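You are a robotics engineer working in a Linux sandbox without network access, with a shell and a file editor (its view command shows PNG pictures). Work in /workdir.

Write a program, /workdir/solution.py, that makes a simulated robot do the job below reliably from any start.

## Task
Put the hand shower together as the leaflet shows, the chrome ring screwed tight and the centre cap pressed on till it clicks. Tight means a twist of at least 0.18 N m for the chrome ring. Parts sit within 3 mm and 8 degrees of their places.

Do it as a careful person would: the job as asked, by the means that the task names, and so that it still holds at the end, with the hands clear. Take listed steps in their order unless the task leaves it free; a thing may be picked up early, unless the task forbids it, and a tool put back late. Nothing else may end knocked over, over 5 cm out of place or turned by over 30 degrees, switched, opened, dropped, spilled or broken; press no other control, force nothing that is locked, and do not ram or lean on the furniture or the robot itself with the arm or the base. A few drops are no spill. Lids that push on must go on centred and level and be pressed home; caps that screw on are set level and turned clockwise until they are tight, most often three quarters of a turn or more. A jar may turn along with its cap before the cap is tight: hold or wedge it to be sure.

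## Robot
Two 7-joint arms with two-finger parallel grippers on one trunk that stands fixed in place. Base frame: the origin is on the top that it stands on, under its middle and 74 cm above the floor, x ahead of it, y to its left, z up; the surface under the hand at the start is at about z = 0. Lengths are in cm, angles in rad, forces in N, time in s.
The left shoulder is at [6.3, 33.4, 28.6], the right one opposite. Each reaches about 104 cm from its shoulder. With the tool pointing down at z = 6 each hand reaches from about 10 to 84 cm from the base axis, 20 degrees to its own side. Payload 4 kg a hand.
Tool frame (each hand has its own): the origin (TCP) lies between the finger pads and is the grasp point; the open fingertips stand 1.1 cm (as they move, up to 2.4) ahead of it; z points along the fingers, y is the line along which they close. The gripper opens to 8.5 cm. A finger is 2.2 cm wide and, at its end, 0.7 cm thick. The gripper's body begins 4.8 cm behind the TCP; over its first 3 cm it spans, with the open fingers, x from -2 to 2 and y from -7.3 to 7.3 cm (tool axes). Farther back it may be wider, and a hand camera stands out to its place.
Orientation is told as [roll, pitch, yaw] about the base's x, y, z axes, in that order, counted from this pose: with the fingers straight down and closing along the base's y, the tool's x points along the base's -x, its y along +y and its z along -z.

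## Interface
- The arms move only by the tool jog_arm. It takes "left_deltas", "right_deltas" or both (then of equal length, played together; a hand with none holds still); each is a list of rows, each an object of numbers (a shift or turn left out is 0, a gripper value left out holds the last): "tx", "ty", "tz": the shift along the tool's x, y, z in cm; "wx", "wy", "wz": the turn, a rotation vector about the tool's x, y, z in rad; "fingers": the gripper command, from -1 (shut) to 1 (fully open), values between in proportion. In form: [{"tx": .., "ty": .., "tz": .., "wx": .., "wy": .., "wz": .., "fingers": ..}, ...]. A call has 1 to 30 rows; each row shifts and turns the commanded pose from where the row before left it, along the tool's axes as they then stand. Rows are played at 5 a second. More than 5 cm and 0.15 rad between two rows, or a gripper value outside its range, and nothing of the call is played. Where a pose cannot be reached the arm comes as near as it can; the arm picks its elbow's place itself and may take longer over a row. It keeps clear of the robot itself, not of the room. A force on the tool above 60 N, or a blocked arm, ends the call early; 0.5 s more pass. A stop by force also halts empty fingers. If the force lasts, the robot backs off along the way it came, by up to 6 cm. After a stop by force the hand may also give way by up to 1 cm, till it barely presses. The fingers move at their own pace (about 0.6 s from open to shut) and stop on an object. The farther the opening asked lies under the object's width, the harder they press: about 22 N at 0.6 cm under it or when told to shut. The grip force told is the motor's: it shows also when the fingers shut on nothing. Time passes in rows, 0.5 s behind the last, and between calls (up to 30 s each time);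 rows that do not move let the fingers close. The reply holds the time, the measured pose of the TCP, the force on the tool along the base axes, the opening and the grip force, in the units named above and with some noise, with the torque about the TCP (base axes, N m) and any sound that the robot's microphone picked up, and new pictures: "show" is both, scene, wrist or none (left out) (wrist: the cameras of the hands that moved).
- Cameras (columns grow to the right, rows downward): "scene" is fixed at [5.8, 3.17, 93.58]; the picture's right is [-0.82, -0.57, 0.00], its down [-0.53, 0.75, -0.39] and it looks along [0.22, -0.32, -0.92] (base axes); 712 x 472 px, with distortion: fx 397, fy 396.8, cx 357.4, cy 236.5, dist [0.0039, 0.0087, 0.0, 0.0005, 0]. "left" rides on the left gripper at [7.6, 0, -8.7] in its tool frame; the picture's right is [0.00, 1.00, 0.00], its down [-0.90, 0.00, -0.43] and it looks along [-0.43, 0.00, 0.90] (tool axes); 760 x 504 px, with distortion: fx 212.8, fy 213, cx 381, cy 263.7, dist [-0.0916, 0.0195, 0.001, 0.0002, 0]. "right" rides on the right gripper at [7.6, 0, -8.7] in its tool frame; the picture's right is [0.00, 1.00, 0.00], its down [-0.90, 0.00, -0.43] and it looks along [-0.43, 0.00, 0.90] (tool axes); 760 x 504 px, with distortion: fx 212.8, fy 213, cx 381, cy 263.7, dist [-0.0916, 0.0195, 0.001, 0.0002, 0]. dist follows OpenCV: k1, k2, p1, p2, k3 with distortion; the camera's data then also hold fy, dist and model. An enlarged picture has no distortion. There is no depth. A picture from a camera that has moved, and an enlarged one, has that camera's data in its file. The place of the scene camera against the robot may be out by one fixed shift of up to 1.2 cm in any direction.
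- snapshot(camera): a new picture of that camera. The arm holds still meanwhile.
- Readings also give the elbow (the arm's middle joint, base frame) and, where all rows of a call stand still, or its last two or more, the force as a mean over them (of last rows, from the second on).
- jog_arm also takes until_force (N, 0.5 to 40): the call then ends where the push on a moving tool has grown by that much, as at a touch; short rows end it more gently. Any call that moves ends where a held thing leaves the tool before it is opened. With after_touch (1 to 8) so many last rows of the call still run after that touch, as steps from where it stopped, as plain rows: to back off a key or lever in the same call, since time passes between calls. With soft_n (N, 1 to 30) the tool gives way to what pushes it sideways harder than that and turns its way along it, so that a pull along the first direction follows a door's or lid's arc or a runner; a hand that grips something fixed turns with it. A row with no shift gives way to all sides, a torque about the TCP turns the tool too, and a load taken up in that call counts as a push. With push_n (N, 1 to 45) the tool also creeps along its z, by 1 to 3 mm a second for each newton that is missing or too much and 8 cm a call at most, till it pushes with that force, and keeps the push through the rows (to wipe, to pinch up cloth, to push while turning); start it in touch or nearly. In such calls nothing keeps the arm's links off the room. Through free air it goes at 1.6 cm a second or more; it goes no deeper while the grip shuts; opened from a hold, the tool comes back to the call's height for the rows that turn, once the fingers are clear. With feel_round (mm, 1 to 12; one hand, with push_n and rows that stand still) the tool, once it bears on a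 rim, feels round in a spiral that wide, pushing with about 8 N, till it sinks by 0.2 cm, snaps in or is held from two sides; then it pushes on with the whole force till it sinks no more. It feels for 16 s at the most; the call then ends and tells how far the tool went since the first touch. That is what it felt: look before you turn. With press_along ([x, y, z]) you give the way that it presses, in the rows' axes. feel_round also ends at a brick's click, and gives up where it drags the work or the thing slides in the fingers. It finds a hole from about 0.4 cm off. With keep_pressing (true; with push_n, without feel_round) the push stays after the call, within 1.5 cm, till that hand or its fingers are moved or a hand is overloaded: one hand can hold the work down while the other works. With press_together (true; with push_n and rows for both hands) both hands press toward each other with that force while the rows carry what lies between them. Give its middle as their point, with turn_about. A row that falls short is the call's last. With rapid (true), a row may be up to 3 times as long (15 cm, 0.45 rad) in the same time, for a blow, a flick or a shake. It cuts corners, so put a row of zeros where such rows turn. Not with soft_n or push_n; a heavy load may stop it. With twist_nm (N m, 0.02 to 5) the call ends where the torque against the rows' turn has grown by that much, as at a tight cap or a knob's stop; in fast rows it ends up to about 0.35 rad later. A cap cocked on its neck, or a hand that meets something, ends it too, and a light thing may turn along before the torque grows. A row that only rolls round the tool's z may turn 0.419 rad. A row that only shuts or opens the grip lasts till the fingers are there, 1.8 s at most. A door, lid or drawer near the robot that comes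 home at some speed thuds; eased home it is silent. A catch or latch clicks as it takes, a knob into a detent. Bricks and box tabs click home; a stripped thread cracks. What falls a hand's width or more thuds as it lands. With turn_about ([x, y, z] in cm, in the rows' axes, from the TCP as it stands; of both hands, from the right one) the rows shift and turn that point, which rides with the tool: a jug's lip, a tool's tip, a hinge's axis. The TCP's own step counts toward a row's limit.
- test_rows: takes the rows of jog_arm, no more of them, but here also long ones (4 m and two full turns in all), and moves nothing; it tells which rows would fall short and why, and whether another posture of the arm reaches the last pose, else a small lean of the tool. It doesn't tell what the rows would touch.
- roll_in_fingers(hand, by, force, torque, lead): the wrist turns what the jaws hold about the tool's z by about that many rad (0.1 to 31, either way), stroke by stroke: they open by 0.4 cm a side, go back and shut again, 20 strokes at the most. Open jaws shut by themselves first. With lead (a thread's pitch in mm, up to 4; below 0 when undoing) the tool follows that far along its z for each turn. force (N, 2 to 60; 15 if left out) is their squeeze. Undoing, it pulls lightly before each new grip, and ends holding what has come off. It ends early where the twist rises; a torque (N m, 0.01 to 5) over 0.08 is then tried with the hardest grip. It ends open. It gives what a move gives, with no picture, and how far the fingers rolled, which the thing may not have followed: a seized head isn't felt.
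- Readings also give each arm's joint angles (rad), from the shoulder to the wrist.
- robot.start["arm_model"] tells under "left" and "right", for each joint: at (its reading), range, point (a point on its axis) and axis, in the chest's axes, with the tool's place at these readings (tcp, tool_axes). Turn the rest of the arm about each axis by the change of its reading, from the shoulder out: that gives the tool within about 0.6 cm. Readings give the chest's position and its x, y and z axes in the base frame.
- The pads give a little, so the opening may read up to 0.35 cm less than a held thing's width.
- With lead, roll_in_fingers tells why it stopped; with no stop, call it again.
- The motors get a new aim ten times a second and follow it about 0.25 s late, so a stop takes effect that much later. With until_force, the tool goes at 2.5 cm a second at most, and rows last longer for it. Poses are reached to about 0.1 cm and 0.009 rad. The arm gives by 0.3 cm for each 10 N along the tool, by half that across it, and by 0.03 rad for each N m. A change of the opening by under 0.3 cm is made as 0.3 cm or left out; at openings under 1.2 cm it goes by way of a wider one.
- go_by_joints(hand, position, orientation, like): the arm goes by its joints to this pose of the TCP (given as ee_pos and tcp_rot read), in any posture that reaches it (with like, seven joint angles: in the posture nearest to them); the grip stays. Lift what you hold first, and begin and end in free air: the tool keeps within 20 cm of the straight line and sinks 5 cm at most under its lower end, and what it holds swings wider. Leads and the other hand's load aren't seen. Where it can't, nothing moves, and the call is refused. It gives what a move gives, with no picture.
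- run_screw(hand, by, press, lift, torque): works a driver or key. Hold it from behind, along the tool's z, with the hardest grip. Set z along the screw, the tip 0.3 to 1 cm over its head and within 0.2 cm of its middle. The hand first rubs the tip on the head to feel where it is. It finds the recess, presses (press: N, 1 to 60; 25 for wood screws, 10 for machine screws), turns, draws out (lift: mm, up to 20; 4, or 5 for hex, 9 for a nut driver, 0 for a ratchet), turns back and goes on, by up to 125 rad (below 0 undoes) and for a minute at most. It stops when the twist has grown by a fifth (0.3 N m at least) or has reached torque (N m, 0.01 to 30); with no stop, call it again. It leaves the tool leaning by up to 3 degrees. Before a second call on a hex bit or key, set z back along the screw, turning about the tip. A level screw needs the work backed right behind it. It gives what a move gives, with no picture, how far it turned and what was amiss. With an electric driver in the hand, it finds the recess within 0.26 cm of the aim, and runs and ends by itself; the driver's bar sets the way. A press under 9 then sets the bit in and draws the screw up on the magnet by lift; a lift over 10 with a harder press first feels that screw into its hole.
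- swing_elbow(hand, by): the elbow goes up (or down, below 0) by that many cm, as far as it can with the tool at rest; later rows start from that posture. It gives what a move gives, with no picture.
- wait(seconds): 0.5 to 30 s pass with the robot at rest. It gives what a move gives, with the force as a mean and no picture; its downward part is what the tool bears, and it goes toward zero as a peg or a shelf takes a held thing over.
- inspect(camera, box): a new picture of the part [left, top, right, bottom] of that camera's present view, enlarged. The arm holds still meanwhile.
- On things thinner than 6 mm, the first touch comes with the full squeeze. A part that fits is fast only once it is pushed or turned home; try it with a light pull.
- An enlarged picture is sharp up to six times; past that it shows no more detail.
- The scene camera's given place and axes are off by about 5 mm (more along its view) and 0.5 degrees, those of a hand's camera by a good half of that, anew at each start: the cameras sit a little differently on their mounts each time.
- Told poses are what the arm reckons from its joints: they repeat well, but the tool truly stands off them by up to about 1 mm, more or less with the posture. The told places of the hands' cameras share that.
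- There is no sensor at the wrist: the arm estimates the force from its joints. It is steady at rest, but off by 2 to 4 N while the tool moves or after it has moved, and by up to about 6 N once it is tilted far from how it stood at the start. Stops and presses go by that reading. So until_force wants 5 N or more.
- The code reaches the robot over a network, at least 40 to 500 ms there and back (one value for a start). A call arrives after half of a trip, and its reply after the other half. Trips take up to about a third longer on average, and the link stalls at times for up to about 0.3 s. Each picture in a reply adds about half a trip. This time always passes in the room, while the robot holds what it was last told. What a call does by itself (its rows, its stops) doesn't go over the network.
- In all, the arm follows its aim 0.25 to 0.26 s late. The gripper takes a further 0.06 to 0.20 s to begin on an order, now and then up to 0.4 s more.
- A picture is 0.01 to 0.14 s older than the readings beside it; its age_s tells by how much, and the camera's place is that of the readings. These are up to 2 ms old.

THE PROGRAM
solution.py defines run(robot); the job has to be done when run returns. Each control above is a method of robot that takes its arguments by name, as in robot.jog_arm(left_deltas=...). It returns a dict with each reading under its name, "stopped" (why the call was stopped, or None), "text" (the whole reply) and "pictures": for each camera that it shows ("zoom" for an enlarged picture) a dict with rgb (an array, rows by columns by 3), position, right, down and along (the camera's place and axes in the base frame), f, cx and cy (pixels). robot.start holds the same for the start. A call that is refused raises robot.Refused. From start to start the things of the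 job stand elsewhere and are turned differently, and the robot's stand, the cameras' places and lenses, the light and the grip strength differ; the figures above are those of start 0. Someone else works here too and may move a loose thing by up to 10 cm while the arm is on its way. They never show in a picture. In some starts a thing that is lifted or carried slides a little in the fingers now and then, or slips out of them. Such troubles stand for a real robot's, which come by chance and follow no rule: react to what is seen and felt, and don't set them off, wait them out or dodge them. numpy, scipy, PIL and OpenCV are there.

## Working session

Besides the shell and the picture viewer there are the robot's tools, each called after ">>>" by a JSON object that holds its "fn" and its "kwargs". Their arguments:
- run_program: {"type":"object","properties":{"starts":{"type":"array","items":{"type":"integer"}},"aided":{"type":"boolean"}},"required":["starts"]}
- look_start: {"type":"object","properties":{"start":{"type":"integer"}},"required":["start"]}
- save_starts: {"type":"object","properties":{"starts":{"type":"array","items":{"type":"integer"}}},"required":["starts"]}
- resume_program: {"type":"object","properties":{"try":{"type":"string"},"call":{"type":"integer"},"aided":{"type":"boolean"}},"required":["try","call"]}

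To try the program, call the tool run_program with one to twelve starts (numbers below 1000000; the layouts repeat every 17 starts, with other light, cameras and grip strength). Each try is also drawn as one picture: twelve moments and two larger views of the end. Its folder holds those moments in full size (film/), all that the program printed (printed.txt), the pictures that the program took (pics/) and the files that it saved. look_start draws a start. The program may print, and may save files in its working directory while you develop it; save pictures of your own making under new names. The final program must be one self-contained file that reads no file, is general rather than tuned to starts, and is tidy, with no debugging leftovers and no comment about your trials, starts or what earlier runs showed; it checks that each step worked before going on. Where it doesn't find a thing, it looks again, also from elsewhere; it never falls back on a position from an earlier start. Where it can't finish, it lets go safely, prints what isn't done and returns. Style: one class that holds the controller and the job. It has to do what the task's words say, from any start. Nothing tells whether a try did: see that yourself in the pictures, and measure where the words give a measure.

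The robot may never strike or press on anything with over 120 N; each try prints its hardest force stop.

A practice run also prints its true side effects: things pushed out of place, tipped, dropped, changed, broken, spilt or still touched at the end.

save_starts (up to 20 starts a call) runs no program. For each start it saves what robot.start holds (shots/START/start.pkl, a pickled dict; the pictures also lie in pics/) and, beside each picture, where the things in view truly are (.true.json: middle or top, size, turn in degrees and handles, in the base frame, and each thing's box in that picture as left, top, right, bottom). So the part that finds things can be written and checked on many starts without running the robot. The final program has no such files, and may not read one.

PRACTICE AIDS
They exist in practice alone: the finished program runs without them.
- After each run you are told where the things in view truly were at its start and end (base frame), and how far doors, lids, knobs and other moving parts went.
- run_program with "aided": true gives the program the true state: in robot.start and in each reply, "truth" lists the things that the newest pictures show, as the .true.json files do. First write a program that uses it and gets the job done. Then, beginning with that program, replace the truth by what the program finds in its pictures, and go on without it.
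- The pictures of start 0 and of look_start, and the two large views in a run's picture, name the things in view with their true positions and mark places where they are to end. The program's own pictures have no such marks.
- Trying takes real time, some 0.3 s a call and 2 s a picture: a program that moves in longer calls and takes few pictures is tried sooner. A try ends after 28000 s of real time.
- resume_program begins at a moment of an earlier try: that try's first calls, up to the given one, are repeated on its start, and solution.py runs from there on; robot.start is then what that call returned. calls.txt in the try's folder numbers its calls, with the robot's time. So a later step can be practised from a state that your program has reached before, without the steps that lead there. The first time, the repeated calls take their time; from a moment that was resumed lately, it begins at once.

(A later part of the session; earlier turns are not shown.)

```bash
cd /workdir && sed -n 1,420p main.py
```

```text
"""Puts a hand shower together with two arms.

Lengths are in cm and angles in rad, in the base frame.
A hand's pose is [x, y, z, heading, lean]: heading points from the TCP to the hand's camera as
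seen from above, and lean tips the fingers from straight down toward that heading.
A part's place is [x, y, z, turn]: the middle of its top face, and the direction of its marks.
The handle's place is that of its neck, with the turn pointing to the side hole, away from the shaft.
A grip is [x, y, z, heading, lean]: the part's place in the tool's frame, the heading counted from
the part's turn, and the lean at which the part hangs level.
"""
from contextlib import suppress
from types import SimpleNamespace

import cv2
import numpy as np
from scipy.optimize import least_squares
from scipy.spatial.transform import Rotation

HANDLE, SEAL, STRAINER, DISC, WHEEL = 'handle', 'seal ring', 'inlet strainer', 'diverter disc', 'pulse wheel'
CHAMBER, PLATE, RING, CAP = 'spray chamber', 'nozzle plate', 'chrome ring', 'centre cap'
STEPS = (SEAL, STRAINER, DISC, WHEEL, CHAMBER, PLATE, RING, CAP)
SEARCH_ORDER = (DISC, CHAMBER, PLATE, HANDLE, RING, SEAL, WHEEL, STRAINER, CAP)


def describe(name, radius, height, colour, rims, **details):
    """A part. Its top shows `colour`, and round edges at `rims` (radius, depth under the top), which
    spread by `bulge` when seen at a slant. `marks` are circles of spots (distance, count, size),
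    `vanes` distances at which its edges run outward, `grooves` depths of edges round its side,
    `tint` the colour that fills its outline, and `hollow` the radius of an edge that shows only
    when it lies upside down. When it lies askew, a fit of `sure` tells it from other things.
    The fingers take it `width` apart and reach down to `bite` over its bottom. Going on, its
    bottom is at the height `entry` when it meets the head, and at `seat` when it is let go of."""
    part = SimpleNamespace(name=name, radius=radius, height=height, colour=colour, rims=rims, bulge=0.0, marks=(),
                           vanes=(), tint=colour, hollow=None, grooves=(), sure=0.85, width=2 * radius, bite=0.1,
                           entry=POST_TOP, seat=0.0)
    vars(part).update(details)
    part.period = 2 * np.pi / np.gcd.reduce([count for _, count, _ in part.marks] or [24])
    return part


def head_with(names):
    """How the head looks with these parts on it; its middle may be hidden."""
    part = PARTS[[HANDLE, *(name for name in names if name in (DISC, CHAMBER, PLATE, RING))][-1]]
    return describe(HANDLE, part.radius, part.seat + part.height, part.colour, [rim for rim in part.rims if rim[0] > 2])


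POST_TOP, RACK_TOP, SEAL_TOP = 6.7, 1.1, 2.4
HOLE_OFFSET = 1.35  # from the post to the side hole
SEAL_DROP = 1.1  # the seal ring is let go of this far over its seat
THREAD_SINK = 0.45  # the chrome ring goes down this far as it is screwed on
NOZZLES = ((1.15, 10, 0.1), (1.75, 16, 0.1))
HOLE = describe('side hole', 0.55, 0.0, None, [(0.55, 0)])
PARTS = {part.name: part for part in (
    describe(HANDLE, 2.5, 3.0, 'pale', [(2.5, 0)], width=2.4, bite=0.4),
    describe(SEAL, 2.88, 0.2, None, [(2.89, 0), (2.54, 0)], bulge=0.12, tint='black', sure=0.72,
             width=0.52, bite=0.0, entry=3.0, seat=2.0),
    describe(STRAINER, 0.5, 1.65, 'red', [(0.363, 0), (0.5, 0.1)], bite=0.85, entry=3.0, seat=2.32),
    describe(DISC, 2.385, 1.0, 'blue', [(2.385, 0), (0.33, 0)], marks=((HOLE_OFFSET, 1, 0.7),), sure=1.0, seat=3.0),
    describe(WHEEL, 1.5, 0.9, None, [(0.62, 0), (0.385, 0)], marks=((1.2, 8, 0.08),), vanes=(0.95, 1.25),
             tint='orange', sure=0.36, width=2.85, seat=4.0),
    describe(CHAMBER, 2.385, 1.3, 'green', [(2.385, 0), (0.4, 0)], marks=NOZZLES, hollow=1.85, sure=0.72,
             entry=5.7, seat=4.0),
    describe(PLATE, 2.39, 0.45, 'pale', [(2.39, 0), (0.4, 0)], marks=NOZZLES, tint='white', width=4.7, bite=0.03,
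             seat=5.3),
    describe(RING, 2.88, 3.7, None, [(2.15, 0), (2.06, 0.09), (2.86, 0)], tint='grey', hollow=2.5, sure=0.6,
             bite=1.5, entry=5.8, seat=2.85),
    describe(CAP, 0.79, 1.2, 'dark', [(0.68, 0), (0.79, 0.11), (0.79, 1.2)], tint='black', hollow=0.35,
             grooves=(0.32,), sure=0.65, bite=0.4, seat=6.0))}
REVERSIBLE = (SEAL, STRAINER, DISC, WHEEL)
ON_POST = (DISC, WHEEL, CHAMBER, PLATE)
LEAFLET_HALF_WIDTH, LEAFLET_HEIGHT, LEAFLET_DEPTH, LEAFLET_SLOPE = 21.0, 26.5, 19.3, np.radians(60)
SURVEY_SPOTS = ((46, 0), (20, 0), (75, 0), (28, -44), (28, 40), (58, -34), (58, 34))

OTHER = {'left': 'right', 'right': 'left'}
SIDE = {'left': 1, 'right': -1}
UPPER_ARM, FOREARM, WRIST_TO_TCP, OPEN = 42.1, 31.4, 30.9, 8.5
WRIST, ELBOW = -8, -4  # their indices among the balls that cover an arm
POSE_SCALE = np.array([1, 1, 1, 4, 20])  # makes the difference of two poses a length
CLEAR_VIEW = (162, 0, 598, 289)  # the part of a hand camera's picture that the fingers leave free
HOVER, CARRY = 7.0, 2.5  # heights over a grip: for looking at a part, and for carrying it
FINGER_PLAY = 1.6  # how much wider than a part the fingers open
TIGHT_NM = 0.45  # well over the twist that is asked for, as its reading is rough
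ATTEMPTS = 10


def changed(record, **changes):
    return SimpleNamespace(**{**vars(record), **changes})


def unit(angle):
    return np.stack([np.cos(angle), np.sin(angle), np.zeros(np.shape(angle))], -1)


def wrap(angle, period=2 * np.pi):
    return (angle + period / 2) % period - period / 2


def bearing(vector):
    return np.arctan2(vector[..., 1], vector[..., 0])


def length(vector):
    return np.linalg.norm(vector, axis=-1)


def normalised(vector):
    return vector / length(vector)[..., None]


def grid(*axes):
    return np.stack(np.meshgrid(*axes, indexing='ij'), -1).reshape(-1, len(axes)).astype(float)


def raised(poses, by):
    return poses + np.array([0, 0, by, 0, 0])


def tool_axes(poses):
    """The tool's x, y and z as columns."""
    ahead, up = unit(poses[..., 3]), np.array([0, 0, 1.0])
    cos, sin = np.cos(poses[..., 4:5]), np.sin(poses[..., 4:5])
    return np.stack([ahead * cos + up * sin, np.cross(ahead, up), ahead * sin - up * cos], -1)


def holding(places, grips):
    """The poses of a hand that has a part at these places in these grips."""
    poses = grips + places[..., 3:] * np.array([0, 0, 0, 1, 0])
    poses[..., :3] = places[..., :3] - (tool_axes(poses) @ grips[..., :3, None])[..., 0]
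    return poses


def fingertip(opening):
    """How far the fingertips stand ahead of the TCP."""
    return np.sqrt(5.715 ** 2 - (opening / 2 - 0.49) ** 2) - 3.23


def extent(part, slope):
    """How far a part reaches from its centre in a direction that has this share along its axis."""
    slope = np.minimum(abs(slope), 1)
    return part.radius * np.sqrt(1 - slope ** 2) + part.height / 2 * slope


def risk(clearance):
    """The cost of having only that much room."""
    return 10 * np.exp(-1.5 * np.maximum(clearance, -2)) + 200 * np.maximum(-2 - clearance, 0)


class ShowerAssembly:
    def __init__(self, robot):
        self.robot = robot
        self.state = dict(robot.start)
        self.random = np.random.default_rng(0)
        self.shoulder, self.aim, self.commanded, self.mount = {}, {}, {}, {}
        self.camera_error = {}
        self.held = dict.fromkeys(SIDE)
        self.stuck = {hand: [] for hand in SIDE}
        self.trail = np.array(SURVEY_SPOTS[0])
        self.place = {}
        self.done = []
        self.top = head_with(self.done)
        self.clicked = False
        self.leaflet = self.wall = None
        self.rack = []
        self.bearable_cost = 8
        for hand, side in SIDE.items():
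            joints = robot.start['arm_model'][hand]['point']
            self.shoulder[hand] = np.array([*joints[0][:2], joints[1][2]]) + robot.start['chest position']
            position, axes = self.commanded[hand] = self.measured(hand)
            heading = bearing(position - self.shoulder[hand]) - side * self.state[hand + '_joint angles'][6]
            self.aim[hand] = np.array([*position, heading + wrap(bearing(axes[:, 0]) - heading), 0])
            camera = self.view(robot.start['pictures'][hand])
            self.mount[hand] = (camera.position - position) @ axes, axes.T @ camera.axes

    # ------------------------------------------------------------------ moving

    def measured(self, hand):
        axes = Rotation.from_euler('xyz', self.state[hand + '_tcp_rot']).as_matrix() * [-1, 1, -1]
        return np.array(self.state[hand + '_ee_pos'], float), axes

    def jog(self, hand, rows, **options):
        reply = self.robot.jog_arm(**{hand + '_deltas': rows}, **options)
        self.state.update(reply)
        self.clicked |= RING in self.done and 'snap' in str(reply.get('heard'))
        return reply

    def set_fingers(self, hand, opening):
        self.jog(hand, [{'fingers': float(np.clip(2 * opening / OPEN - 1, -1, 1))}])
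        return self.state[hand + '_width']

    def resync(self, hand, turned=False):
        """Takes up the measured pose after a call that left the planned one."""
        position, axes = self.measured(hand)
        self.commanded[hand] = position, axes if turned else self.commanded[hand][1]
        heading = self.aim[hand][3] + turned * wrap(bearing(axes[:, 0]) - self.aim[hand][3])
        self.aim[hand] = np.array([*position, heading, self.aim[hand][4]])

    @staticmethod
    def between(corners, step=4.0, turn=0.13):
        """Poses along straight lines through the corners, with a pause at each corner."""
        poses = []
        for a, b in zip(corners, corners[1:]):
            count = int(np.ceil(max(length((b - a)[:3]) / step, length((b - a)[3:]) / turn)))
            if count:
                poses += [*np.linspace(a, b, count + 1)[1:], b]
        return np.array(poses or corners[-1:])

    def around(self, hand, corners, *steps):
        """The same along curves round the shoulder."""
        corners, centre = np.array(corners), self.shoulder[hand][:2]
        far, azimuth = length(corners[:, :2] - centre), bearing(corners[:, :2] - centre)
        poses = self.between(np.column_stack([far, far.max() * azimuth, corners[:, 2:]]), *steps)
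        poses[:, :2] = centre + poses[:, :1] * unit(poses[:, 1] / far.max())[:, :2]
        return poses

    def rows_to(self, hand, pose):
        """The rows that take the commanded pose on to this one."""
        position, axes = self.commanded[hand]
        self.aim[hand], self.commanded[hand] = pose, (pose[:3], tool_axes(pose))
        turn = Rotation.from_matrix(axes.T @ tool_axes(pose)).as_rotvec()
        count = int(length(turn) / 0.145) + 1
        rows = [dict(zip(('wx', 'wy', 'wz'), map(float, turn / count))) for _ in range(count)]
        rows[0].update(zip(('tx', 'ty', 'tz'), map(float, (pose[:3] - position) @ axes)))
        return rows

    def follow(self, hand, poses, **options):
        """Plays the poses as rows. Returns why the robot stopped early, if it did."""
        for first in range(0, len(poses), 24):
            rows = [row for pose in poses[first:first + 24] for row in self.rows_to(hand, pose)]
            stopped = self.jog(hand, rows, **options)['stopped']
            if stopped:
                self.resync(hand, turned='until_force' not in options or np.ptp(poses[:, 3]) > 0.01)
            self.check_load(hand)
            if stopped:
                return stopped
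        return None

    def glide(self, hand, poses):
        """Goes through free air. A hand that gets stuck goes back a little, and later plans shun that spot."""
        way = np.vstack([self.aim[hand], poses])
        stopped = self.follow(hand, poses)
        position, axes = self.measured(hand)
        miss = length(position - poses[-1, :3])
        twist = Rotation.from_matrix(axes.T @ tool_axes(poses[-1])).magnitude()
        if not stopped and (miss > 0.2 or twist > 0.014):
            self.resync(hand, turned=twist > 0.014)
        if stopped or miss > 1.0 or twist > 0.1:
            self.stuck[hand].append(self.aim[hand])
            reached = length((way - self.aim[hand]) * POSE_SCALE).argmin()
            self.follow(hand, self.between([self.aim[hand], way[max(reached - 3, 0)]]))
            self.resync(hand, turned=True)
            raise RuntimeError(f'the {hand} hand did not get where it was sent ({stopped or "it fell short"})')

    def move(self, hand, *corners):
        self.glide(hand, self.between([self.aim[hand], *corners]))

    def settle(self, hand, pose, within=0.045):
        """Goes to the pose and takes out what the arm's slack leaves over."""
        for _ in range(5):
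            self.move(hand, pose)
            miss = pose[:3] - self.measured(hand)[0]
            if length(miss[:2]) < within and abs(miss[2]) < 1.5 * within:
                return
            self.commanded[hand] = pose[:3] - 0.8 * miss, self.commanded[hand][1]

    def lower(self, hand, to, step=0.15):
        """Goes straight down to that height or to a touch. Returns the height reached."""
        goal = raised(self.aim[hand], to - self.aim[hand][2])
        self.follow(hand, self.between([self.aim[hand], goal], step), until_force=6)
        return self.measured(hand)[0][2]

    def press(self, hand, rows, **options):
        """Plays rows that push on something, then takes the push off."""
        reply = self.jog(hand, rows, **options)
        self.resync(hand, turned=any('wz' in row for row in rows))
        self.check_load(hand)
        return reply

    def back_off(self, hand):
        """Rises from a push, whatever the arm has given under it."""
        self.follow(hand, self.between([self.aim[hand], raised(self.aim[hand], 3)]))
        self.resync(hand)
        self.lift(hand, HOVER - 3)

    def lift(self, hand, by):
        self.move(hand, raised(self.aim[hand], by))

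    # ---------------------------------------------------------------- planning

    def unwound(self, hand, poses):
        """The same poses with headings inside the wrist's range."""
        poses = np.array(poses, float)
        middle = bearing(poses[..., :3] - self.shoulder[hand])
        poses[..., 3] = middle + wrap(poses[..., 3] - middle)
        return poses

    def body(self, hand, poses, opening=None):
        """Balls (centres, radii) that cover the hand, its load and the arm with its elbow up,
        and how far the joints are from their ends, as a length."""
        opening = self.state[hand + '_width'] if opening is None else opening
        half, tip = opening / 2, fingertip(opening)
        finger = [(0.55, half + 0.35, tip - 0.5, 0.55), (-0.55, half + 0.35, tip - 0.5, 0.55),
                  (0, half + 0.6, tip - 2, 1.2), (0, half + 1.3, tip - 4, 1.6), (0, half / 2 + 3.1, -5, 2.1),
                  (0, 4.6, -7.5, 2.2)]
        balls = [(x, side * y, z, r) for x, y, z, r in finger for side in (1, -1)]
        balls += self.held[hand].balls if self.held[hand] else []
        balls += [(0, 0, -8.5, 3.9), (8, 0, -10, 3), (0, 0, -13, 4.6), (5, 0, -19, 4.5), (0, 0, -19, 4.8),
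                  (0, 0, -25, 5), (0, 0, -WRIST_TO_TCP, 5.5)]
        balls, axes = np.array(balls), tool_axes(poses)
        centres = poses[:, None, :3] + balls[:, :3] @ axes.transpose(0, 2, 1)

        shoulder, wrist, along = self.shoulder[hand], centres[:, -1], axes[..., 2]
        span = length(wrist - shoulder)
        out = (wrist - shoulder) / span[:, None]
        across = unit(bearing(out) + np.pi / 2)
        bend = np.arccos(np.clip((UPPER_ARM ** 2 + span ** 2 - FOREARM ** 2) / (2 * UPPER_ARM * span), -1, 1))[:, None]
        elbow = shoulder + UPPER_ARM * (out * np.cos(bend) + np.cross(out, across) * np.sin(bend))
        forearm = (wrist - elbow) / length(wrist - elbow)[:, None]
        hinge = np.cross(forearm, along)
        roll = poses[:, 3] - bearing(out)
        roll += wrap(np.arctan2((axes[..., 0] * hinge).sum(1), -(axes[..., 1] * hinge).sum(1)) - roll)
        slack = np.min([2 * (72.9 - span), span - 24.8, 12 * (2.9 - abs(roll)), 15 * (length(hinge) - 0.2),
                        15 * ((hinge * across).sum(1) + 0.5 * length(hinge)),
                        15 * (2.0 - np.arccos(np.clip((forearm * along).sum(1), -1, 1))),
                        np.maximum(((elbow - shoulder) * unit(bearing(out))).sum(1) - 4, 1.8)], 0)

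        links = [wrist + (elbow - wrist) * part for part in (0.25, 0.5, 0.75, 1)]
        links += [elbow + (shoulder - elbow) * part for part in (0.2, 0.4, 0.6)]
        radii = np.append(balls[:, 3], (5, 5, 5.5, 7, 6, 5.5, 5.5))
        return np.concatenate([centres, np.stack(links, 1)], 1), radii, slack

    def outline(self, name, place=None):
        """Upright cylinders (x, y, radius, top) that cover a part."""
        x, y, z, turn = self.place[name] if place is None else place
        if name != HANDLE:
            return [(x, y, PARTS[name].radius + 0.2, z + 0.2)]
        shaft = [(x - far * np.cos(turn), y - far * np.sin(turn), 1.8, 3.3) for far in np.arange(4, 19, 2)]
        return [(x, y, 3.1, self.top.height + 0.3), (x, y, 0.8, POST_TOP + 0.6), *shaft]

    def obstacles(self, skip=(), mover=None):
        """Upright cylinders that cover the trunk, the shoulders, the rack and the known parts."""
        fixed = [(0, 0, 4.8, 10), (-4, 0, 3, 30), (-9, 0, 4, 100)]
        fixed += [(*self.shoulder[hand][:2], 8.5 if hand != mover else 5, self.shoulder[hand][2] + 4) for hand in SIDE]
        fixed += [] if {SEAL, PLATE} & set(skip) else [(x, y, 4.2, RACK_TOP - 0.3) for x, y in self.rack]
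        return np.array(fixed + [c for name in self.place if name not in skip for c in self.outline(name)])

    def room_distance(self, points):
        """How far points are from the leaflet and from the wall."""
        foot, away = self.leaflet
        behind = (points - foot) @ unit(away)
        beside = abs((points - foot) @ unit(away + np.pi / 2)) - LEAFLET_HALF_WIDTH
        over = np.max([points[..., 2] * np.cos(LEAFLET_SLOPE) - behind * np.sin(LEAFLET_SLOPE),
                       points[..., 2] - LEAFLET_HEIGHT, behind - LEAFLET_DEPTH], 0)
        leaflet = np.where((beside > 0) & (over > 0), np.hypot(beside, over), np.maximum(beside, over))
        return np.minimum(leaflet, self.wall[0] - points @ unit(self.wall[1]))

    def clearances(self, hand, poses, opening=None, skip=(), other=None):
        """The room that the arm has at each pose, a row for each kind of limit. `other` is the other arm's body."""
        centres, radii, slack = self.body(hand, poses, opening)
        sideways = np.sin(poses[:, 4]) * np.sin(poses[:, 3] - bearing(poses[:, :3] - self.shoulder[hand]))
        sizes = np.tile(radii, (len(poses), 1))
        sizes[:, ELBOW] += 18 * abs(sideways)  # a hand that leans sideways swings the elbow out
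        cylinders = self.obstacles(skip, hand)
        beside = length(centres[..., None, :2] - cylinders[:, :2]) - cylinders[:, 2]
        over = centres[..., None, 2] - cylinders[:, 3]
        things = np.hypot(np.maximum(beside, 0), np.maximum(over, 0)) + np.minimum(np.maximum(beside, over), 0)
        table = centres[..., 2] + np.where(radii > 2.95, 0.5, 6)
        rows = [(gaps - sizes).min(1) for gaps in (things.min(2), self.room_distance(centres) - 1, table)]
        rows += [slack, *(length((poses - spot) * POSE_SCALE) - 3 for spot in self.stuck[hand])]
        return np.array(rows + ([] if other is None else [self.apart((centres, radii), other).min(1)]))

    def clearance(self, hand, poses, *arguments, **options):
        return self.clearances(hand, poses, *arguments, **options).min(0)

    @staticmethod
    def apart(one, other):
        """The room between two arms, for each pose of the one and each pose of the other."""
        gaps = [(length(one[0][:, :, None] - centres) - one[1][:, None] - other[1]).min((1, 2)) for centres in other[0]]
        return np.array(gaps).T - 1.0

    def route(self, hand, goal, other=None):
        """The corners of a safe way to the goal, and whether it is free. A load is kept low.
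        The best of a few plain ways is taken; if that is tight, it is bent at random till it is not."""
        start, shoulder = self.aim[hand], self.shoulder[hand]
        middle = unit((bearing(start[:3] - shoulder) + bearing(goal[:3] - shoulder)) / 2)
        ways = [[goal]]
        for height in {start[2], goal[2], start[2] + 3, 13, 20, 33}:
            up, over = raised(start, height - start[2]), raised(goal, height - goal[2])
            if height >= min(start[2], goal[2]):
                vias = [np.array([*(shoulder + far * middle)[:2], *(up + over)[2:] / 2]) for far in (33, 45, 58)]
                ways += [[up, over, goal], [up, 0.3 * up + 0.7 * over, goal]] + [[up, via, over, goal] for via in vias]

        def judged(way):
            poses = self.around(hand, [start, *way], 2.5, 0.2)
            room = self.clearances(hand, poses, other=other)
            cost = risk(room - 1).sum(0) + 0.3 + 0.15 * bool(self.held[hand]) * poses[:, 2]
            margin = (room.min(1) - np.minimum(room[:, [0, -1]].min(1) - 1, 0)).min()
            return SimpleNamespace(way=way, poses=poses, cost=cost.sum(), margin=margin)

        best = min(map(judged, ways), key=lambda choice: choice.cost)
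        for _ in range(300):
            if best.margin > 0.5:
                break
            way = best.way if len(best.way) == 6 else best.poses[np.linspace(0, len(best.poses) - 1, 7).astype(int)[1:]]
            change, first = np.zeros((6, 5)), self.random.integers(4)
            change[first:first + 2] = self.random.normal(size=(2, 5)) * [3, 3, 3, 0.5, 0]
            change[:, 2] = np.maximum(change[:, 2], min(start[2], goal[2]) - np.array(way)[:, 2])
            best = min(best, judged(way + change), key=lambda choice: choice.cost)
        return best.way, best.margin > -0.5

    def travel(self, hand, goal, then=()):
        """Takes the hand to the goal. The other arm, unless it holds something down, steps out of that way and
        off the poses `then`."""
        other = OTHER[hand]
        if not self.held[other] or self.held[other].name not in self.place:
            self.mind_elbow(other, self.aim[other][None])
            poses = self.around(hand, [self.aim[hand], *self.route(hand, goal)[0], *then], 7, 0.6)
            needed = self.body(hand, poses)
            if self.apart(needed, self.body(other, self.aim[other][None])).min() < 2:
                for pose in self.parking(other, needed):
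                    if self.cross(other, pose):
```

```bash
cd /workdir && sed -n 420,840p main.py
```

```text
                    if self.cross(other, pose):
                        break
        if not self.cross(hand, goal):
            raise RuntimeError(f'no free way for the {hand} hand')

    def cross(self, hand, goal):
        """Goes to the goal if there is a free way past the other arm, and tells whether there is."""
        way, free = self.route(hand, goal, self.body(OTHER[hand], self.aim[OTHER[hand]][None]))
        poses = self.around(hand, [self.aim[hand], *way], 3.0 if self.held[hand] else 4.0)
        while free:
            count = self.mind_elbow(hand, poses)
            if not len(poses):
                break
            self.glide(hand, poses[:count])
            poses = poses[count:]
        return free

    def mind_elbow(self, hand, poses):
        """The elbow drifts aside as the hand turns. Raises it again if it has drifted far or toward the wall,
        and returns how many of the poses can be played before it needs another look."""
        planned = self.body(hand, np.vstack([self.aim[hand], poses[:12]]))[0][:, ELBOW]
        room, elbow = self.room_distance(planned), np.array(self.state[hand + '_elbow'], float)
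        drift = room[0] - self.room_distance(elbow)
        if length(elbow - planned[0]) > 6 or drift > 1 and room[:6].min() - drift < 18:
            self.straighten(hand)
            drift = room[0] - self.room_distance(np.array(self.state[hand + '_elbow'], float))
        safe = room[1:] - drift - np.arange(len(room) - 1) > 11
        return max(np.append(safe, False).argmin(), 2)

    def straighten(self, hand):
        """Brings the arm back to the posture that the plans count on: elbow up, no twist in either link."""
        pose, shoulder = self.aim[hand], self.shoulder[hand]
        bearable = np.pi if pose[2] > 15 else 0.05 * pose[2]  # more twist would swing the hand near the table
        if abs(self.state[hand + '_joint angles'][2]) > min(bearable, 0.6):
            self.state.update(self.robot.swing_elbow(hand=hand, by=30))
        if 0.08 < abs(self.state[hand + '_joint angles'][2]) < bearable and abs(pose[4]) < 0.65:
            wrist, elbow = self.body(hand, pose[None])[0][0, [WRIST, ELBOW]]
            azimuth = bearing(wrist - shoulder)
            tilts = [np.arctan2(link @ unit(azimuth), link[2]) for link in (elbow - shoulder, wrist - elbow)]
            like = [-SIDE[hand] * azimuth, tilts[0], 0, tilts[1] - tilts[0], 0, np.pi - tilts[1],
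                    SIDE[hand] * (azimuth - pose[3])]
            with suppress(self.robot.Refused):
                self.state.update(self.robot.go_by_joints(hand=hand, position=self.state[hand + '_ee_pos'],
                                                          orientation=self.state[hand + '_tcp_rot'],
                                                          like=[float(angle) for angle in like]))
                self.resync(hand, turned=True)

    def parking(self, hand, keep_off):
        """Poses in which an idle arm is out of the way, one for each direction from its shoulder, best first."""
        outward = np.arange(-0.6, 1.7, 0.25)
        turn, far, height, heading = grid(outward, (30, 38, 47), (14, 22, 32), (-1.5, 0, 1.5)).T
        spots = self.shoulder[hand] + far[:, None] * unit(SIDE[hand] * turn)
        poses = np.column_stack([spots[:, :2], height, SIDE[hand] * turn + heading, 0 * turn])
        cost = risk((self.clearance(hand, poses, other=keep_off) - 2) / 2) + 2 * abs(turn - 0.4)
        cost += 0.05 * far + (0.5 if self.held[hand] else -0.05) * height
        cost += 0.2 * abs(poses[:, 3] - self.aim[hand][3]) + self.random.random(len(poses))
        order = np.argsort(cost)
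        return poses[order[np.sort(np.unique(turn[order], return_index=True)[1])]]

    # ------------------------------------------------------------------ seeing

    @staticmethod
    def view(picture):
        return SimpleNamespace(rgb=picture['rgb'], position=np.array(picture['position'], float),
                               axes=np.column_stack([picture['right'], picture['down'], picture['along']]),
                               focal=np.array([picture['f'], picture.get('fy', picture['f'])]),
                               middle=np.array([picture['cx'], picture['cy']]), dist=picture.get('dist', [0] * 5))

    @staticmethod
    def corrected(view, error):
        """The view with its camera shifted and turned by an error of its mount."""
        return changed(view, position=view.position + view.axes @ error[:3],
                       axes=view.axes @ Rotation.from_rotvec(error[3:6]).as_matrix())

    @staticmethod
    def project(view, points):
        """Pixels of points; far outside the picture for those the camera faces away from."""
        rays = (points - view.position) @ view.axes
        flat = rays[..., :2] / np.maximum(rays[..., 2:], 1e-3)
        square = (flat ** 2).sum(-1, keepdims=True)
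        bent = flat * (1 + view.dist[0] * square + view.dist[1] * square ** 2)
        return np.where(square < 9, view.middle + view.focal * bent, -1e4)

    @staticmethod
    def unproject(view, pixels, height):
        """The points at that height behind pixels of an enlarged picture."""
        rays = np.append((pixels - view.middle) / view.focal, np.ones_like(pixels[..., :1]), -1) @ view.axes.T
        return view.position + rays * ((height - view.position[2]) / rays[..., 2])[..., None]

    def sample(self, view, image, points, border=cv2.BORDER_REPLICATE):
        pixels = self.project(view, points).astype(np.float32)
        return cv2.remap(image, pixels[..., 0], pixels[..., 1], cv2.INTER_LINEAR, borderMode=border)

    def from_above(self, view, image, middle, half, cell, border=cv2.BORDER_REPLICATE):
        """The level plane through `middle` as a map with rows along x, and the points of that map."""
        steps = np.arange(-round(half / cell), round(half / cell) + 1) * cell
        points = (grid(steps, steps, [0]) + middle[:3]).reshape(len(steps), len(steps), 3)
        blur = 0.4 * cell * view.focal[0] / length(middle[:3] - view.position)
        return self.sample(view, cv2.GaussianBlur(image, None, max(blur, 0.7)), points, border), points

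    @staticmethod
    def tones(view):
        return np.log(view.rgb.astype(np.float32) + 12)

    @staticmethod
    def colours(view):
        """Masks of the colours that tell the parts, the leaflet and the table apart."""
        rgb = cv2.GaussianBlur(view.rgb.astype(np.float32), None, 1.0) + 4
        light, red, yellow = np.log(rgb.mean(-1)), np.log(rgb[..., 0] / rgb[..., 1]), np.log(rgb[..., 1] / rgb[..., 2])
        dark = (red + yellow < 0.28) & (light < 4.9) | (light < 3.2)
        white = (abs(red) + abs(yellow) < 0.24) & (light > 4.75)
        shaded_white = (red > 0) & (red + abs(yellow) < 0.38) & (light > np.median(light) + 0.4)
        return {'wood': (red > 0.1) & (yellow > 0.05) & (red + yellow > 0.28) & (light > 3.2),
                'white': white,
                'pale': white | shaded_white,
                'dark': dark,
                'black': dark & (light < np.median(light) - 0.35),
                'grey': abs(red) + abs(yellow) < 0.28,
                'blue': (red < -0.08) & (yellow < -0.08),
                'green': (red < -0.1) & (yellow > 0.08),
                'red': (red - yellow > 0.35) & (light > 3.2),
                'orange': rgb @ [2, -1, -1] > 1.4 * np.median(rgb @ [2, -1, -1]) + 18}

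    def shoot(self, hand, box):
        """An enlarged picture, with the tool's position and axes at that moment."""
        view = self.view(self.robot.inspect(camera=hand, box=[int(side) for side in box])['pictures']['zoom'])
        axes = view.axes @ self.mount[hand][1].T
        view.tool = view.position - axes @ self.mount[hand][0], axes
        return self.corrected(view, self.camera_error.get(hand, np.zeros(6)))

    def close_up(self, hand, point, radius):
        """An enlarged picture of all that lies within the radius of a point."""
        position, axes = self.measured(hand)
        camera = self.view(self.robot.start['pictures'][hand])
        camera.position, camera.axes = position + axes @ self.mount[hand][0], axes @ self.mount[hand][1]
        pixels = self.project(camera, point[:3] + radius * unit(np.arange(12) * np.pi / 6))
        size = np.array(camera.rgb.shape[1::-1])
        half = np.minimum(np.maximum(np.ptp(pixels, axis=0) / 2 + 4, size / 12), size / 2)
        middle = np.clip((pixels.max(0) + pixels.min(0)) / 2, half, size - half)
        return self.shoot(hand, [*middle - half, *middle + half])

    @staticmethod
    def rim_points(view, part, middle):
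        """Points on a part's round edges from the middle of its top, and the way across each edge."""
        points, normals, sight = [], [], view.position - middle[:3]
        for radius, depth in part.rims:
            across = unit(np.linspace(0, 2 * np.pi, int(40 + 25 * radius), endpoint=False))
            if depth > 0.5:
                across = across[across @ unit(bearing(sight)) > 0.3]
            spread = part.bulge * abs(across @ sight - radius) / sight[2] * (1 if radius >= part.radius else -1)
            points.append((radius + spread[:, None]) * across - [0, 0, depth])
            normals.append(across)
        return np.concatenate(points), np.concatenate(normals)

    def edge_field(self, view, image, middle, half, cell):
        """A map of the level plane: the doubled direction of its edges as numbers of a size up to 1, and its points."""
        flat, points = self.from_above(view, image, middle, half, cell)
        slope_x, slope_y = np.gradient(cv2.GaussianBlur(flat, None, 1.0), axis=(0, 1))
        field = ((slope_x + 1j * slope_y) ** 2).sum(2)
        return field / (abs(field) + (0.016 + 0.2 * cell) ** 2), points

    def likeness(self, view, image, part, middle, search, cell):
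        """For the points around `middle`: how much the edges there run like the part's rims (up to 1)."""
        offsets, normals = self.rim_points(view, part, middle)
        offsets = self.unproject(view, self.project(view, middle + offsets), middle[2]) - middle
        ways = np.exp(2j * bearing(normals))
        if cell > 0.1:  # from afar the wheel's vanes show better than its hub
            offsets = np.concatenate([offsets, *(distance * normals for distance in part.vanes)])
            ways = np.concatenate([ways, *(-ways for _ in part.vanes)])
        margin = int(abs(offsets).max() / cell) + 2
        field, points = self.edge_field(view, image, middle, search + margin * cell, cell)
        stencil = np.zeros((2 * margin + 1,) * 2, np.complex64)
        np.add.at(stencil, tuple(np.rint(offsets[:, :2] / cell).astype(int).T + margin), ways)
        score = sum(cv2.matchTemplate(np.float32(half(field)), np.float32(half(stencil)), cv2.TM_CCORR)
                    for half in (np.real, np.imag))
        return score / len(offsets), points[margin:-margin, margin:-margin]

    def match(self, view, image, part, guess, search):
        """Where within `search` of the guess the part fits best, and how well."""
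        cell = max(0.02, (search + part.radius) / 130, 0.7 * length(guess - view.position) / view.focal[0])
        score, points = self.likeness(view, image, part, guess, search, min(cell, 0.1))
        return points[np.unravel_index(score.argmax(), score.shape)], score.max()

    def refine(self, view, image, part, middle):
        """Fits the part's rims to the edges next to them."""
        image = cv2.GaussianBlur(image, None, 1.0)
        pixel = length(middle - view.position) / view.focal[0]
        offsets, normals = self.rim_points(view, part, middle)
        for window in (0.06 + 1.5 * pixel, 0.03 + 1.5 * pixel):
            steps = np.linspace(-window, window, 41)
            lines = (middle + offsets)[:, None] + normals[:, None] * steps[:, None]
            slope = length(np.gradient(cv2.GaussianBlur(self.sample(view, image, lines), (9, 1), 0), axis=1))
            peak, strength = slope.argmax(1), slope.max(1) * pixel / (steps[1] - steps[0])
            weight = np.minimum(strength / 0.04, 1) * (peak > 2) * (peak < 38)
            edges = self.project(view, lines[np.arange(len(lines)), peak])

            flat = self.unproject(view, edges, middle[2] + offsets[:, 2])[:, :2]
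            fit = least_squares(lambda centre: weight * (length(flat - centre) - length(offsets[:, :2])),
                                middle[:2], loss='soft_l1', f_scale=pixel / 2)
            middle = np.append(fit.x, middle[2])
        return middle

    def marks_turn(self, view, image, part, middle):
        """Which way the part's spots point, or None if they do not show."""
        turns = np.radians(np.arange(360.0))
        contrast, phase, scale = np.zeros(360), np.zeros(360), view.focal[0] / length(middle - view.position)
        for distance, count, size in part.marks:
            soft = cv2.GaussianBlur(image, None, max(0.5 * size * scale, 0.5))
            circle = self.sample(view, soft, middle + distance * unit(turns[None]))[0]
            odd = (circle - np.median(circle, 0)) @ ([1, 0, -0.1] if part.name == WHEEL else [-1 / 3] * 3)
            contrast += np.mean([np.roll(odd, -round(360 * spot / count)) for spot in range(count)], 0)
            phase += odd @ np.cos(count * (turns[:, None] - turns)) / 180  # tells apart turns that nearly fit
        return turns[(contrast + phase).argmax()] if contrast.max() > 0.08 * len(part.marks) else None

    def measure(self, view, part, guess, search, least=0.45, strict=False):
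        """The place of a part near the guess and at its height. None if it fits worse than `least`, or
        if `strict` and its colour or its marks do not show or its hollow does."""
        image = self.tones(view)
        middle, score = self.match(view, image, part, guess[:3], search)
        if score < least:
            return None
        middle = self.refine(view, image, part, middle)
        turn = self.marks_turn(view, image, part, middle) if part.marks else guess[3]
        if strict and (turn is None or self.shows_colour(view, part, middle) < 0.15):
            return None
        if strict and part.hollow:
            underside = describe(part.name, part.radius, part.height, None, [(part.hollow, 0)])
            if self.match(view, image, underside, middle, 0.15)[1] > 0.6:
                return None
        if turn is not None and part.name == DISC:
            holes = (self.measure(view, HOLE, np.append(middle + HOLE_OFFSET * unit(way), 0), 0.5)
                     for way in (turn, guess[3]))
            turn = next((bearing(hole[:3] - middle) for hole in holes if hole is not None), turn)
        return np.append(middle, guess[3] if turn is None else guess[3] + wrap(turn - guess[3], part.period))

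    def on_or_off_rack(self, view, part, guess, search):
        """The guess at the height that fits the picture best."""
        if part.name not in (SEAL, PLATE):
            return guess
        tries = [self.unproject(view, self.project(view, guess[:3]), part.height + z) for z in (RACK_TOP, 0)]
        on, off = (self.match(view, self.tones(view), part, point, search)[1] for point in tries)
        return np.append(tries[int(off > on + 0.03)], guess[3])

    def shows_colour(self, view, part, place):
        """The share of a part's top that has its colour."""
        points = place[:3] + part.radius * np.linspace(0.3, 0.9, 8)[:, None, None] * unit(np.arange(48) * np.pi / 24)
        return self.sample(view, np.float32(self.colours(view)[part.colour]), points).mean() if part.colour else 1

    def lies_flat(self, views, part, guess, search):
        """The place of a part if all the views show it top up, level, and at the height of the guess."""
        seen = [self.measure(view, part, guess, search, 0.38 if part.vanes else 0.5, True) for view in views]
        if any(place is None for place in seen) or np.ptp(seen, axis=0)[:2].max() > 0.25:
            return None
        return np.append(np.mean(seen, 0)[:3], seen[-1][3])

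    def silhouette(self, view, part, poses):
        """For each pose of a part (centre, axis): pixels on its edges, and the way out of the part at each, as long
        as the piece of edge that the view would show. Last, for each: 1 if the edge runs across that way,
        -1 if it runs along it."""
        circle, front = np.arange(24) * np.pi / 12, np.linspace(-1.3, 1.3, 11)
        outline, sided = max(part.vanes or [part.radius]), part.name in (RING, CAP)
        edges = [grid([radius], circle, [0.5 - depth / part.height], [0], [1], [sided])
                 for radius, depth in part.rims if depth < 0.5]
        edges += [grid([outline, part.hollow] if sided else [], circle, [0.5], [0], [1], [-1]),
                  grid(part.vanes, circle, [0.5], [0], [-1], [0]),
                  grid([outline], front, [-0.5], [0], [not part.vanes], [0]),
                  grid([part.width / 2 if part.vanes else outline], [-1.57, 1.57], front[::2] / 4, [1], [1], [0])]
        edges += [grid([outline], front, [end * (0.5 - depth / part.height)], [0], [1], [end])
                  for depth in part.grooves for end in (1, -1)]
        radius, angle, level, upright, run, end = np.vstack(edges).T[..., None]
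        centre, sight = poses[:, None, :3], view.position - poses[:, None, :3]
        facing = np.sign((sight * poses[:, None, 3:]).sum(-1, keepdims=True))
        axis = poses[:, None, 3:] * facing
        aside = normalised(np.cross(axis, sight))
        out = np.cos(angle) * np.cross(aside, axis) + np.sin(angle) * aside
        points = centre + radius * out + level * part.height * axis
        along = np.where(upright, 0.55 * part.height * axis, radius * np.cross(axis, out)) * (end * facing >= 0)
        pixels = self.project(view, points)
        across = (self.project(view, points + 0.02 * along) - pixels) @ [1j, -1]
        outer = radius[:, 0] > (part.hollow or min(part.rims)[0])
        outward = (pixels - self.project(view, centre)) @ [1, 1j] * np.where(outer, 1, -1)
        return pixels, across * np.sign((across * outward.conj()).real), run[:, 0]

    def oddness(self, part, poses):
        """How unlikely a fallen part is to rest in these poses (centre, axis): inside the table, the leaflet or a
        known part, or hovering or leaning with nothing near to hold it."""
        known, things = np.array([self.outline(name)[0] for name in self.place]), self.obstacles()
        level, gap = abs(poses[:, 5]), poses[:, 2] - extent(part, poses[:, 5])
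        taken = ((length(poses[:, None, :2] - known[:, :2]) < 0.5) & (poses[:, 2:3] < known[:, 3] - 0.2)).any(1)
        impossible = taken & (level > 0.95) | (gap < -0.5) | (self.room_distance(poses[:, :3]) < max(part.radius, 2.5))
        alone = (length(poses[:, None, :2] - things[:, :2]) - things[:, 2]).min(1) > part.radius + 1
        return impossible + 0.3 * (alone & ((gap > 0.5) | (level > 0.22) & (level < 0.96)))

    def pose_in_space(self, views, part, guess, eye):
        """How well a part that lies anyhow, on the line from the eye to the guess, fits the views, its centre
        and its axis. Random poses are bred against less and less blurred maps of the edges and of its tint."""
        cell, maps = 0.035, []
        for view in views:
            shrink = min(length(guess - view.position) / view.focal[0] / cell, 1)
            image = np.dstack([self.tones(view), self.colours(view)[part.tint]])
            image = cv2.resize(image, None, None, shrink, shrink, cv2.INTER_AREA)
            down, right = np.gradient(cv2.GaussianBlur(image, None, 1.0), axis=(0, 1))
            field = ((right + 1j * down) ** 2)[..., :3].sum(2)
            field = np.dstack([field.real, field.imag]) / (abs(field)[..., None] + 0.0005)
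            field -= cv2.GaussianBlur(field, None, 1.2 / cell)  # takes out the grain of the wood
            maps.append((shrink, np.float32(np.dstack([field, right[..., 3], down[..., 3]]))))
        poses = self.random.normal(size=(14000, 6)) * [0.5 + 0.3 * part.radius, 0.5 + 0.3 * part.radius, 0, 1, 1, 1]
        heights = extent(part, normalised(poses[:, 3:])[:, 2:]) + 7 * self.random.random((len(poses), 1)) ** 3
        poses[:, :3] += guess + (heights - guess[2]) * (eye - guess) / (eye - guess)[2]
        for blur in np.geomspace(0.26 * np.sqrt(part.radius), 0.03, 13) / cell:
            poses[:, 3:] = normalised(poses[:, 3:])
            score = -self.oddness(part, poses)
            for view, (shrink, image) in zip(views, maps):
                pixels, across, run = self.silhouette(view, part, poses)
                found = cv2.remap(cv2.GaussianBlur(image, None, blur), np.float32((pixels + 0.5) * shrink - 0.5),
                                  None, cv2.INTER_LINEAR)
                way = np.exp(-1j * np.angle(across))
                edge = (found[..., :2] @ [1, 1j] * way ** 2).real * np.hypot(1, blur / 2)
                tint = -(found[..., 2:] @ [1, 1j] * way).real * np.hypot(1, blur) * 2.5
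                score += np.average(np.minimum(run * edge, 1) + tint, 1, abs(across) + 1e-9) / len(views)
            ranked = poses[np.argsort(-score)]
            ways = np.rint(1.4 * ranked[:, 3:]) @ [9, 3, 1]  # the best of every way of lying stay in the race
            best = np.vstack([ranked[:50], *(ranked[ways == way][:5] for way in np.unique(ways))])
            change = self.random.standard_t(2, (10 * len(best), 6)) * 0.6 * blur * cell / np.repeat([1, part.radius], 3)
            poses = np.vstack([best, best * [1, 1, 1, -1, -1, -1], np.tile(best, (10, 1)) + change])
        return score.max(), best[0, :3], best[0, 3:]

    def top_end(self, views, part, centre, axis):
        """The axis, pointed out of the part's top. On parts with nozzles, views that face an end tell which it is."""
        if part.name in REVERSIBLE:
            return axis * np.copysign(1, axis[2])
        if not part.marks:
            return axis
        facing = np.array([normalised(view.position - centre) @ axis for view in views])
        facing, axis = (each * np.sign(facing[abs(facing).argmax()]) for each in (facing, axis))
        frame = Rotation.align_vectors([axis], [[0, 0, 1]])[0].as_matrix()
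        turned = [changed(view, position=(view.position - centre) @ frame, axes=frame.T @ view.axes)
                  for view, share in zip(views, facing) if share > 0.8 * facing.max()]
        tops = [self.measure(view, part, np.array([0, 0, part.height / 2, 0]), 0.4, 0.55, True) for view in turned]
        return -axis if any(top is None for top in tops) else axis

    def hidden(self, view, point):
        """Whether the leaflet, the wall or the robot itself is in the way of the view."""
        sight = np.linspace(point, view.position, 30)[:, None]
        trunk = self.obstacles(self.place)[:5]
        arms = np.vstack([self.body(hand, self.aim[hand][None])[0][0, WRIST + 1:] for hand in SIDE])
        return (self.room_distance(sight).min() < 0.5 or length(sight - arms).min() < 6
                or np.any((length(sight[..., :2] - trunk[:, :2]) < trunk[:, 2] + 1) & (sight[..., 2] < trunk[:, 3])))

    def candidates(self, view, part, least, fallen=False):
        """A few spots that look like a part in shape and colour, best first.
        A part that has fallen may lie on other things."""
        cell, height = 0.125, part.height + RACK_TOP * (part.name in (SEAL, PLATE))
        middle = self.unproject(view, np.array(view.rgb.shape[1::-1]) / 2, height)
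        search = 0.9 * length(middle - view.position)
        score, points = self.likeness(view, self.tones(view), part, middle, search, cell)
        if fallen or part.colour:
            mask = np.float32(self.colours(view)[part.tint if fallen else part.colour])
            size = int(1.6 * part.radius / cell) | 1
            share = cv2.blur(self.sample(view, mask, points, cv2.BORDER_CONSTANT), (size, size))
            score += 0.7 * share / (share + 0.06) - 0.5 if fallen else 0.4 * np.minimum(2 * share, 1) - 0.4
        score[np.min([length(points - shoulder * [1, 1, 0]) for shoulder in self.shoulder.values()], 0) > 95] = 0
        for name, place in self.place.items():
            if not (fallen and name == HANDLE):
                spot = self.unproject(view, self.project(view, place[:3]), height)
                score[length(points - spot) < (1.5 if fallen else PARTS[name].radius)] = 0
        found = []
        for _ in range(25):
            point = points[np.unravel_index(score.argmax(), score.shape)]
            if score.max() < least or len(found) == 3 + fallen:
                break
            score[length(points - point) < 2 + fallen * part.radius / 2] = 0
            if not self.hidden(view, point):
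                found.append(np.append(point, 0))
        return found

    def shaft_turn(self, view, head):
        """The handle's turn, from its shaft: a band of lengthwise edges with wood on both sides. None without one."""
        cell, reach, turns = 0.125, 20, np.radians(np.arange(0, 360, 0.5))
        field, points = self.edge_field(view, self.tones(view), np.array([*head[:2], 1.25]), reach, cell)
        wood = self.sample(view, np.float32(self.colours(view)['wood']), points)

        def band(image, *aside):
            offsets = grid(-np.arange(5, 17.5, 0.5), np.linspace(*aside, 9)) @ [1, 1j] * np.exp(1j * turns)[:, None]
            rows, columns = (np.rint((half(offsets) + reach) / cell).astype(int) for half in (np.real, np.imag))
            return image[rows, columns].mean(1)

        edges = -(band(field, -1.3, 1.3) * np.exp(-2j * turns)).real
        score = edges * (1 - band(wood, -1.3, 1.3)) * np.sqrt(0.2 + band(wood, -3.2, -1.3) * band(wood, 1.3, 3.2))
        return turns[score.argmax()] if score.max() > 0.15 else None

    def scan(self, hand, names, least):
        """Looks for parts in what the hand's camera sees from where it is."""
        view = self.shoot(hand, CLEAR_VIEW)
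        for name in names:
            part = self.top if name == HANDLE else PARTS[name]
            for guess in self.candidates(view, part, least - 0.42):
                close = self.close_up(hand, guess, part.radius + 2)
                place = self.measure(close, part, self.on_or_off_rack(close, part, guess, 1.5), 1.5, least, True)
                if place is not None:
                    self.place[name] = place
                    break
        if HANDLE in names and HANDLE in self.place:
            self.note_handle(self.place.pop(HANDLE))

    def note_handle(self, head):
        """Takes the spot for the handle's place if a shaft leads away from it."""
        turn = self.shaft_turn(self.shoot(self.overlook(head), CLEAR_VIEW), head)
        if turn is not None:
            self.place[HANDLE] = np.array([*head[:2], PARTS[HANDLE].height, turn])

    def overlook(self, spot, distance=38, slant=0.0, unlike=()):
        """Brings a free hand's camera to look at a spot on the table, that much from aside, and returns that hand.
        It keeps away from where the views `unlike` were taken."""
        choices, stands = [], grid(np.arange(12) * np.pi / 6, (0, 0.3, 0.6), (-slant, slant))
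        for hand in [hand for hand in SIDE if not self.held[hand]]:
            sight = self.mount[hand][0] + distance * (stands[:, 2:] * [0, 1, 0] + [-0.09, 0, 1])
            poses = self.unwound(hand, holding(np.array([*spot[:2], 0, 0]), np.hstack([sight, stands[:, :2]])))
            eyes = poses[:, :3] + tool_axes(poses) @ self.mount[hand][0]
            cost = risk(self.clearance(hand, poses, OPEN) - 1) + (5 + 60 * slant) * poses[:, 4]
            cost += 0.03 * length((poses - self.aim[hand])[:, :3]) + 0.5 * abs(poses[:, 3] - self.aim[hand][3])
```

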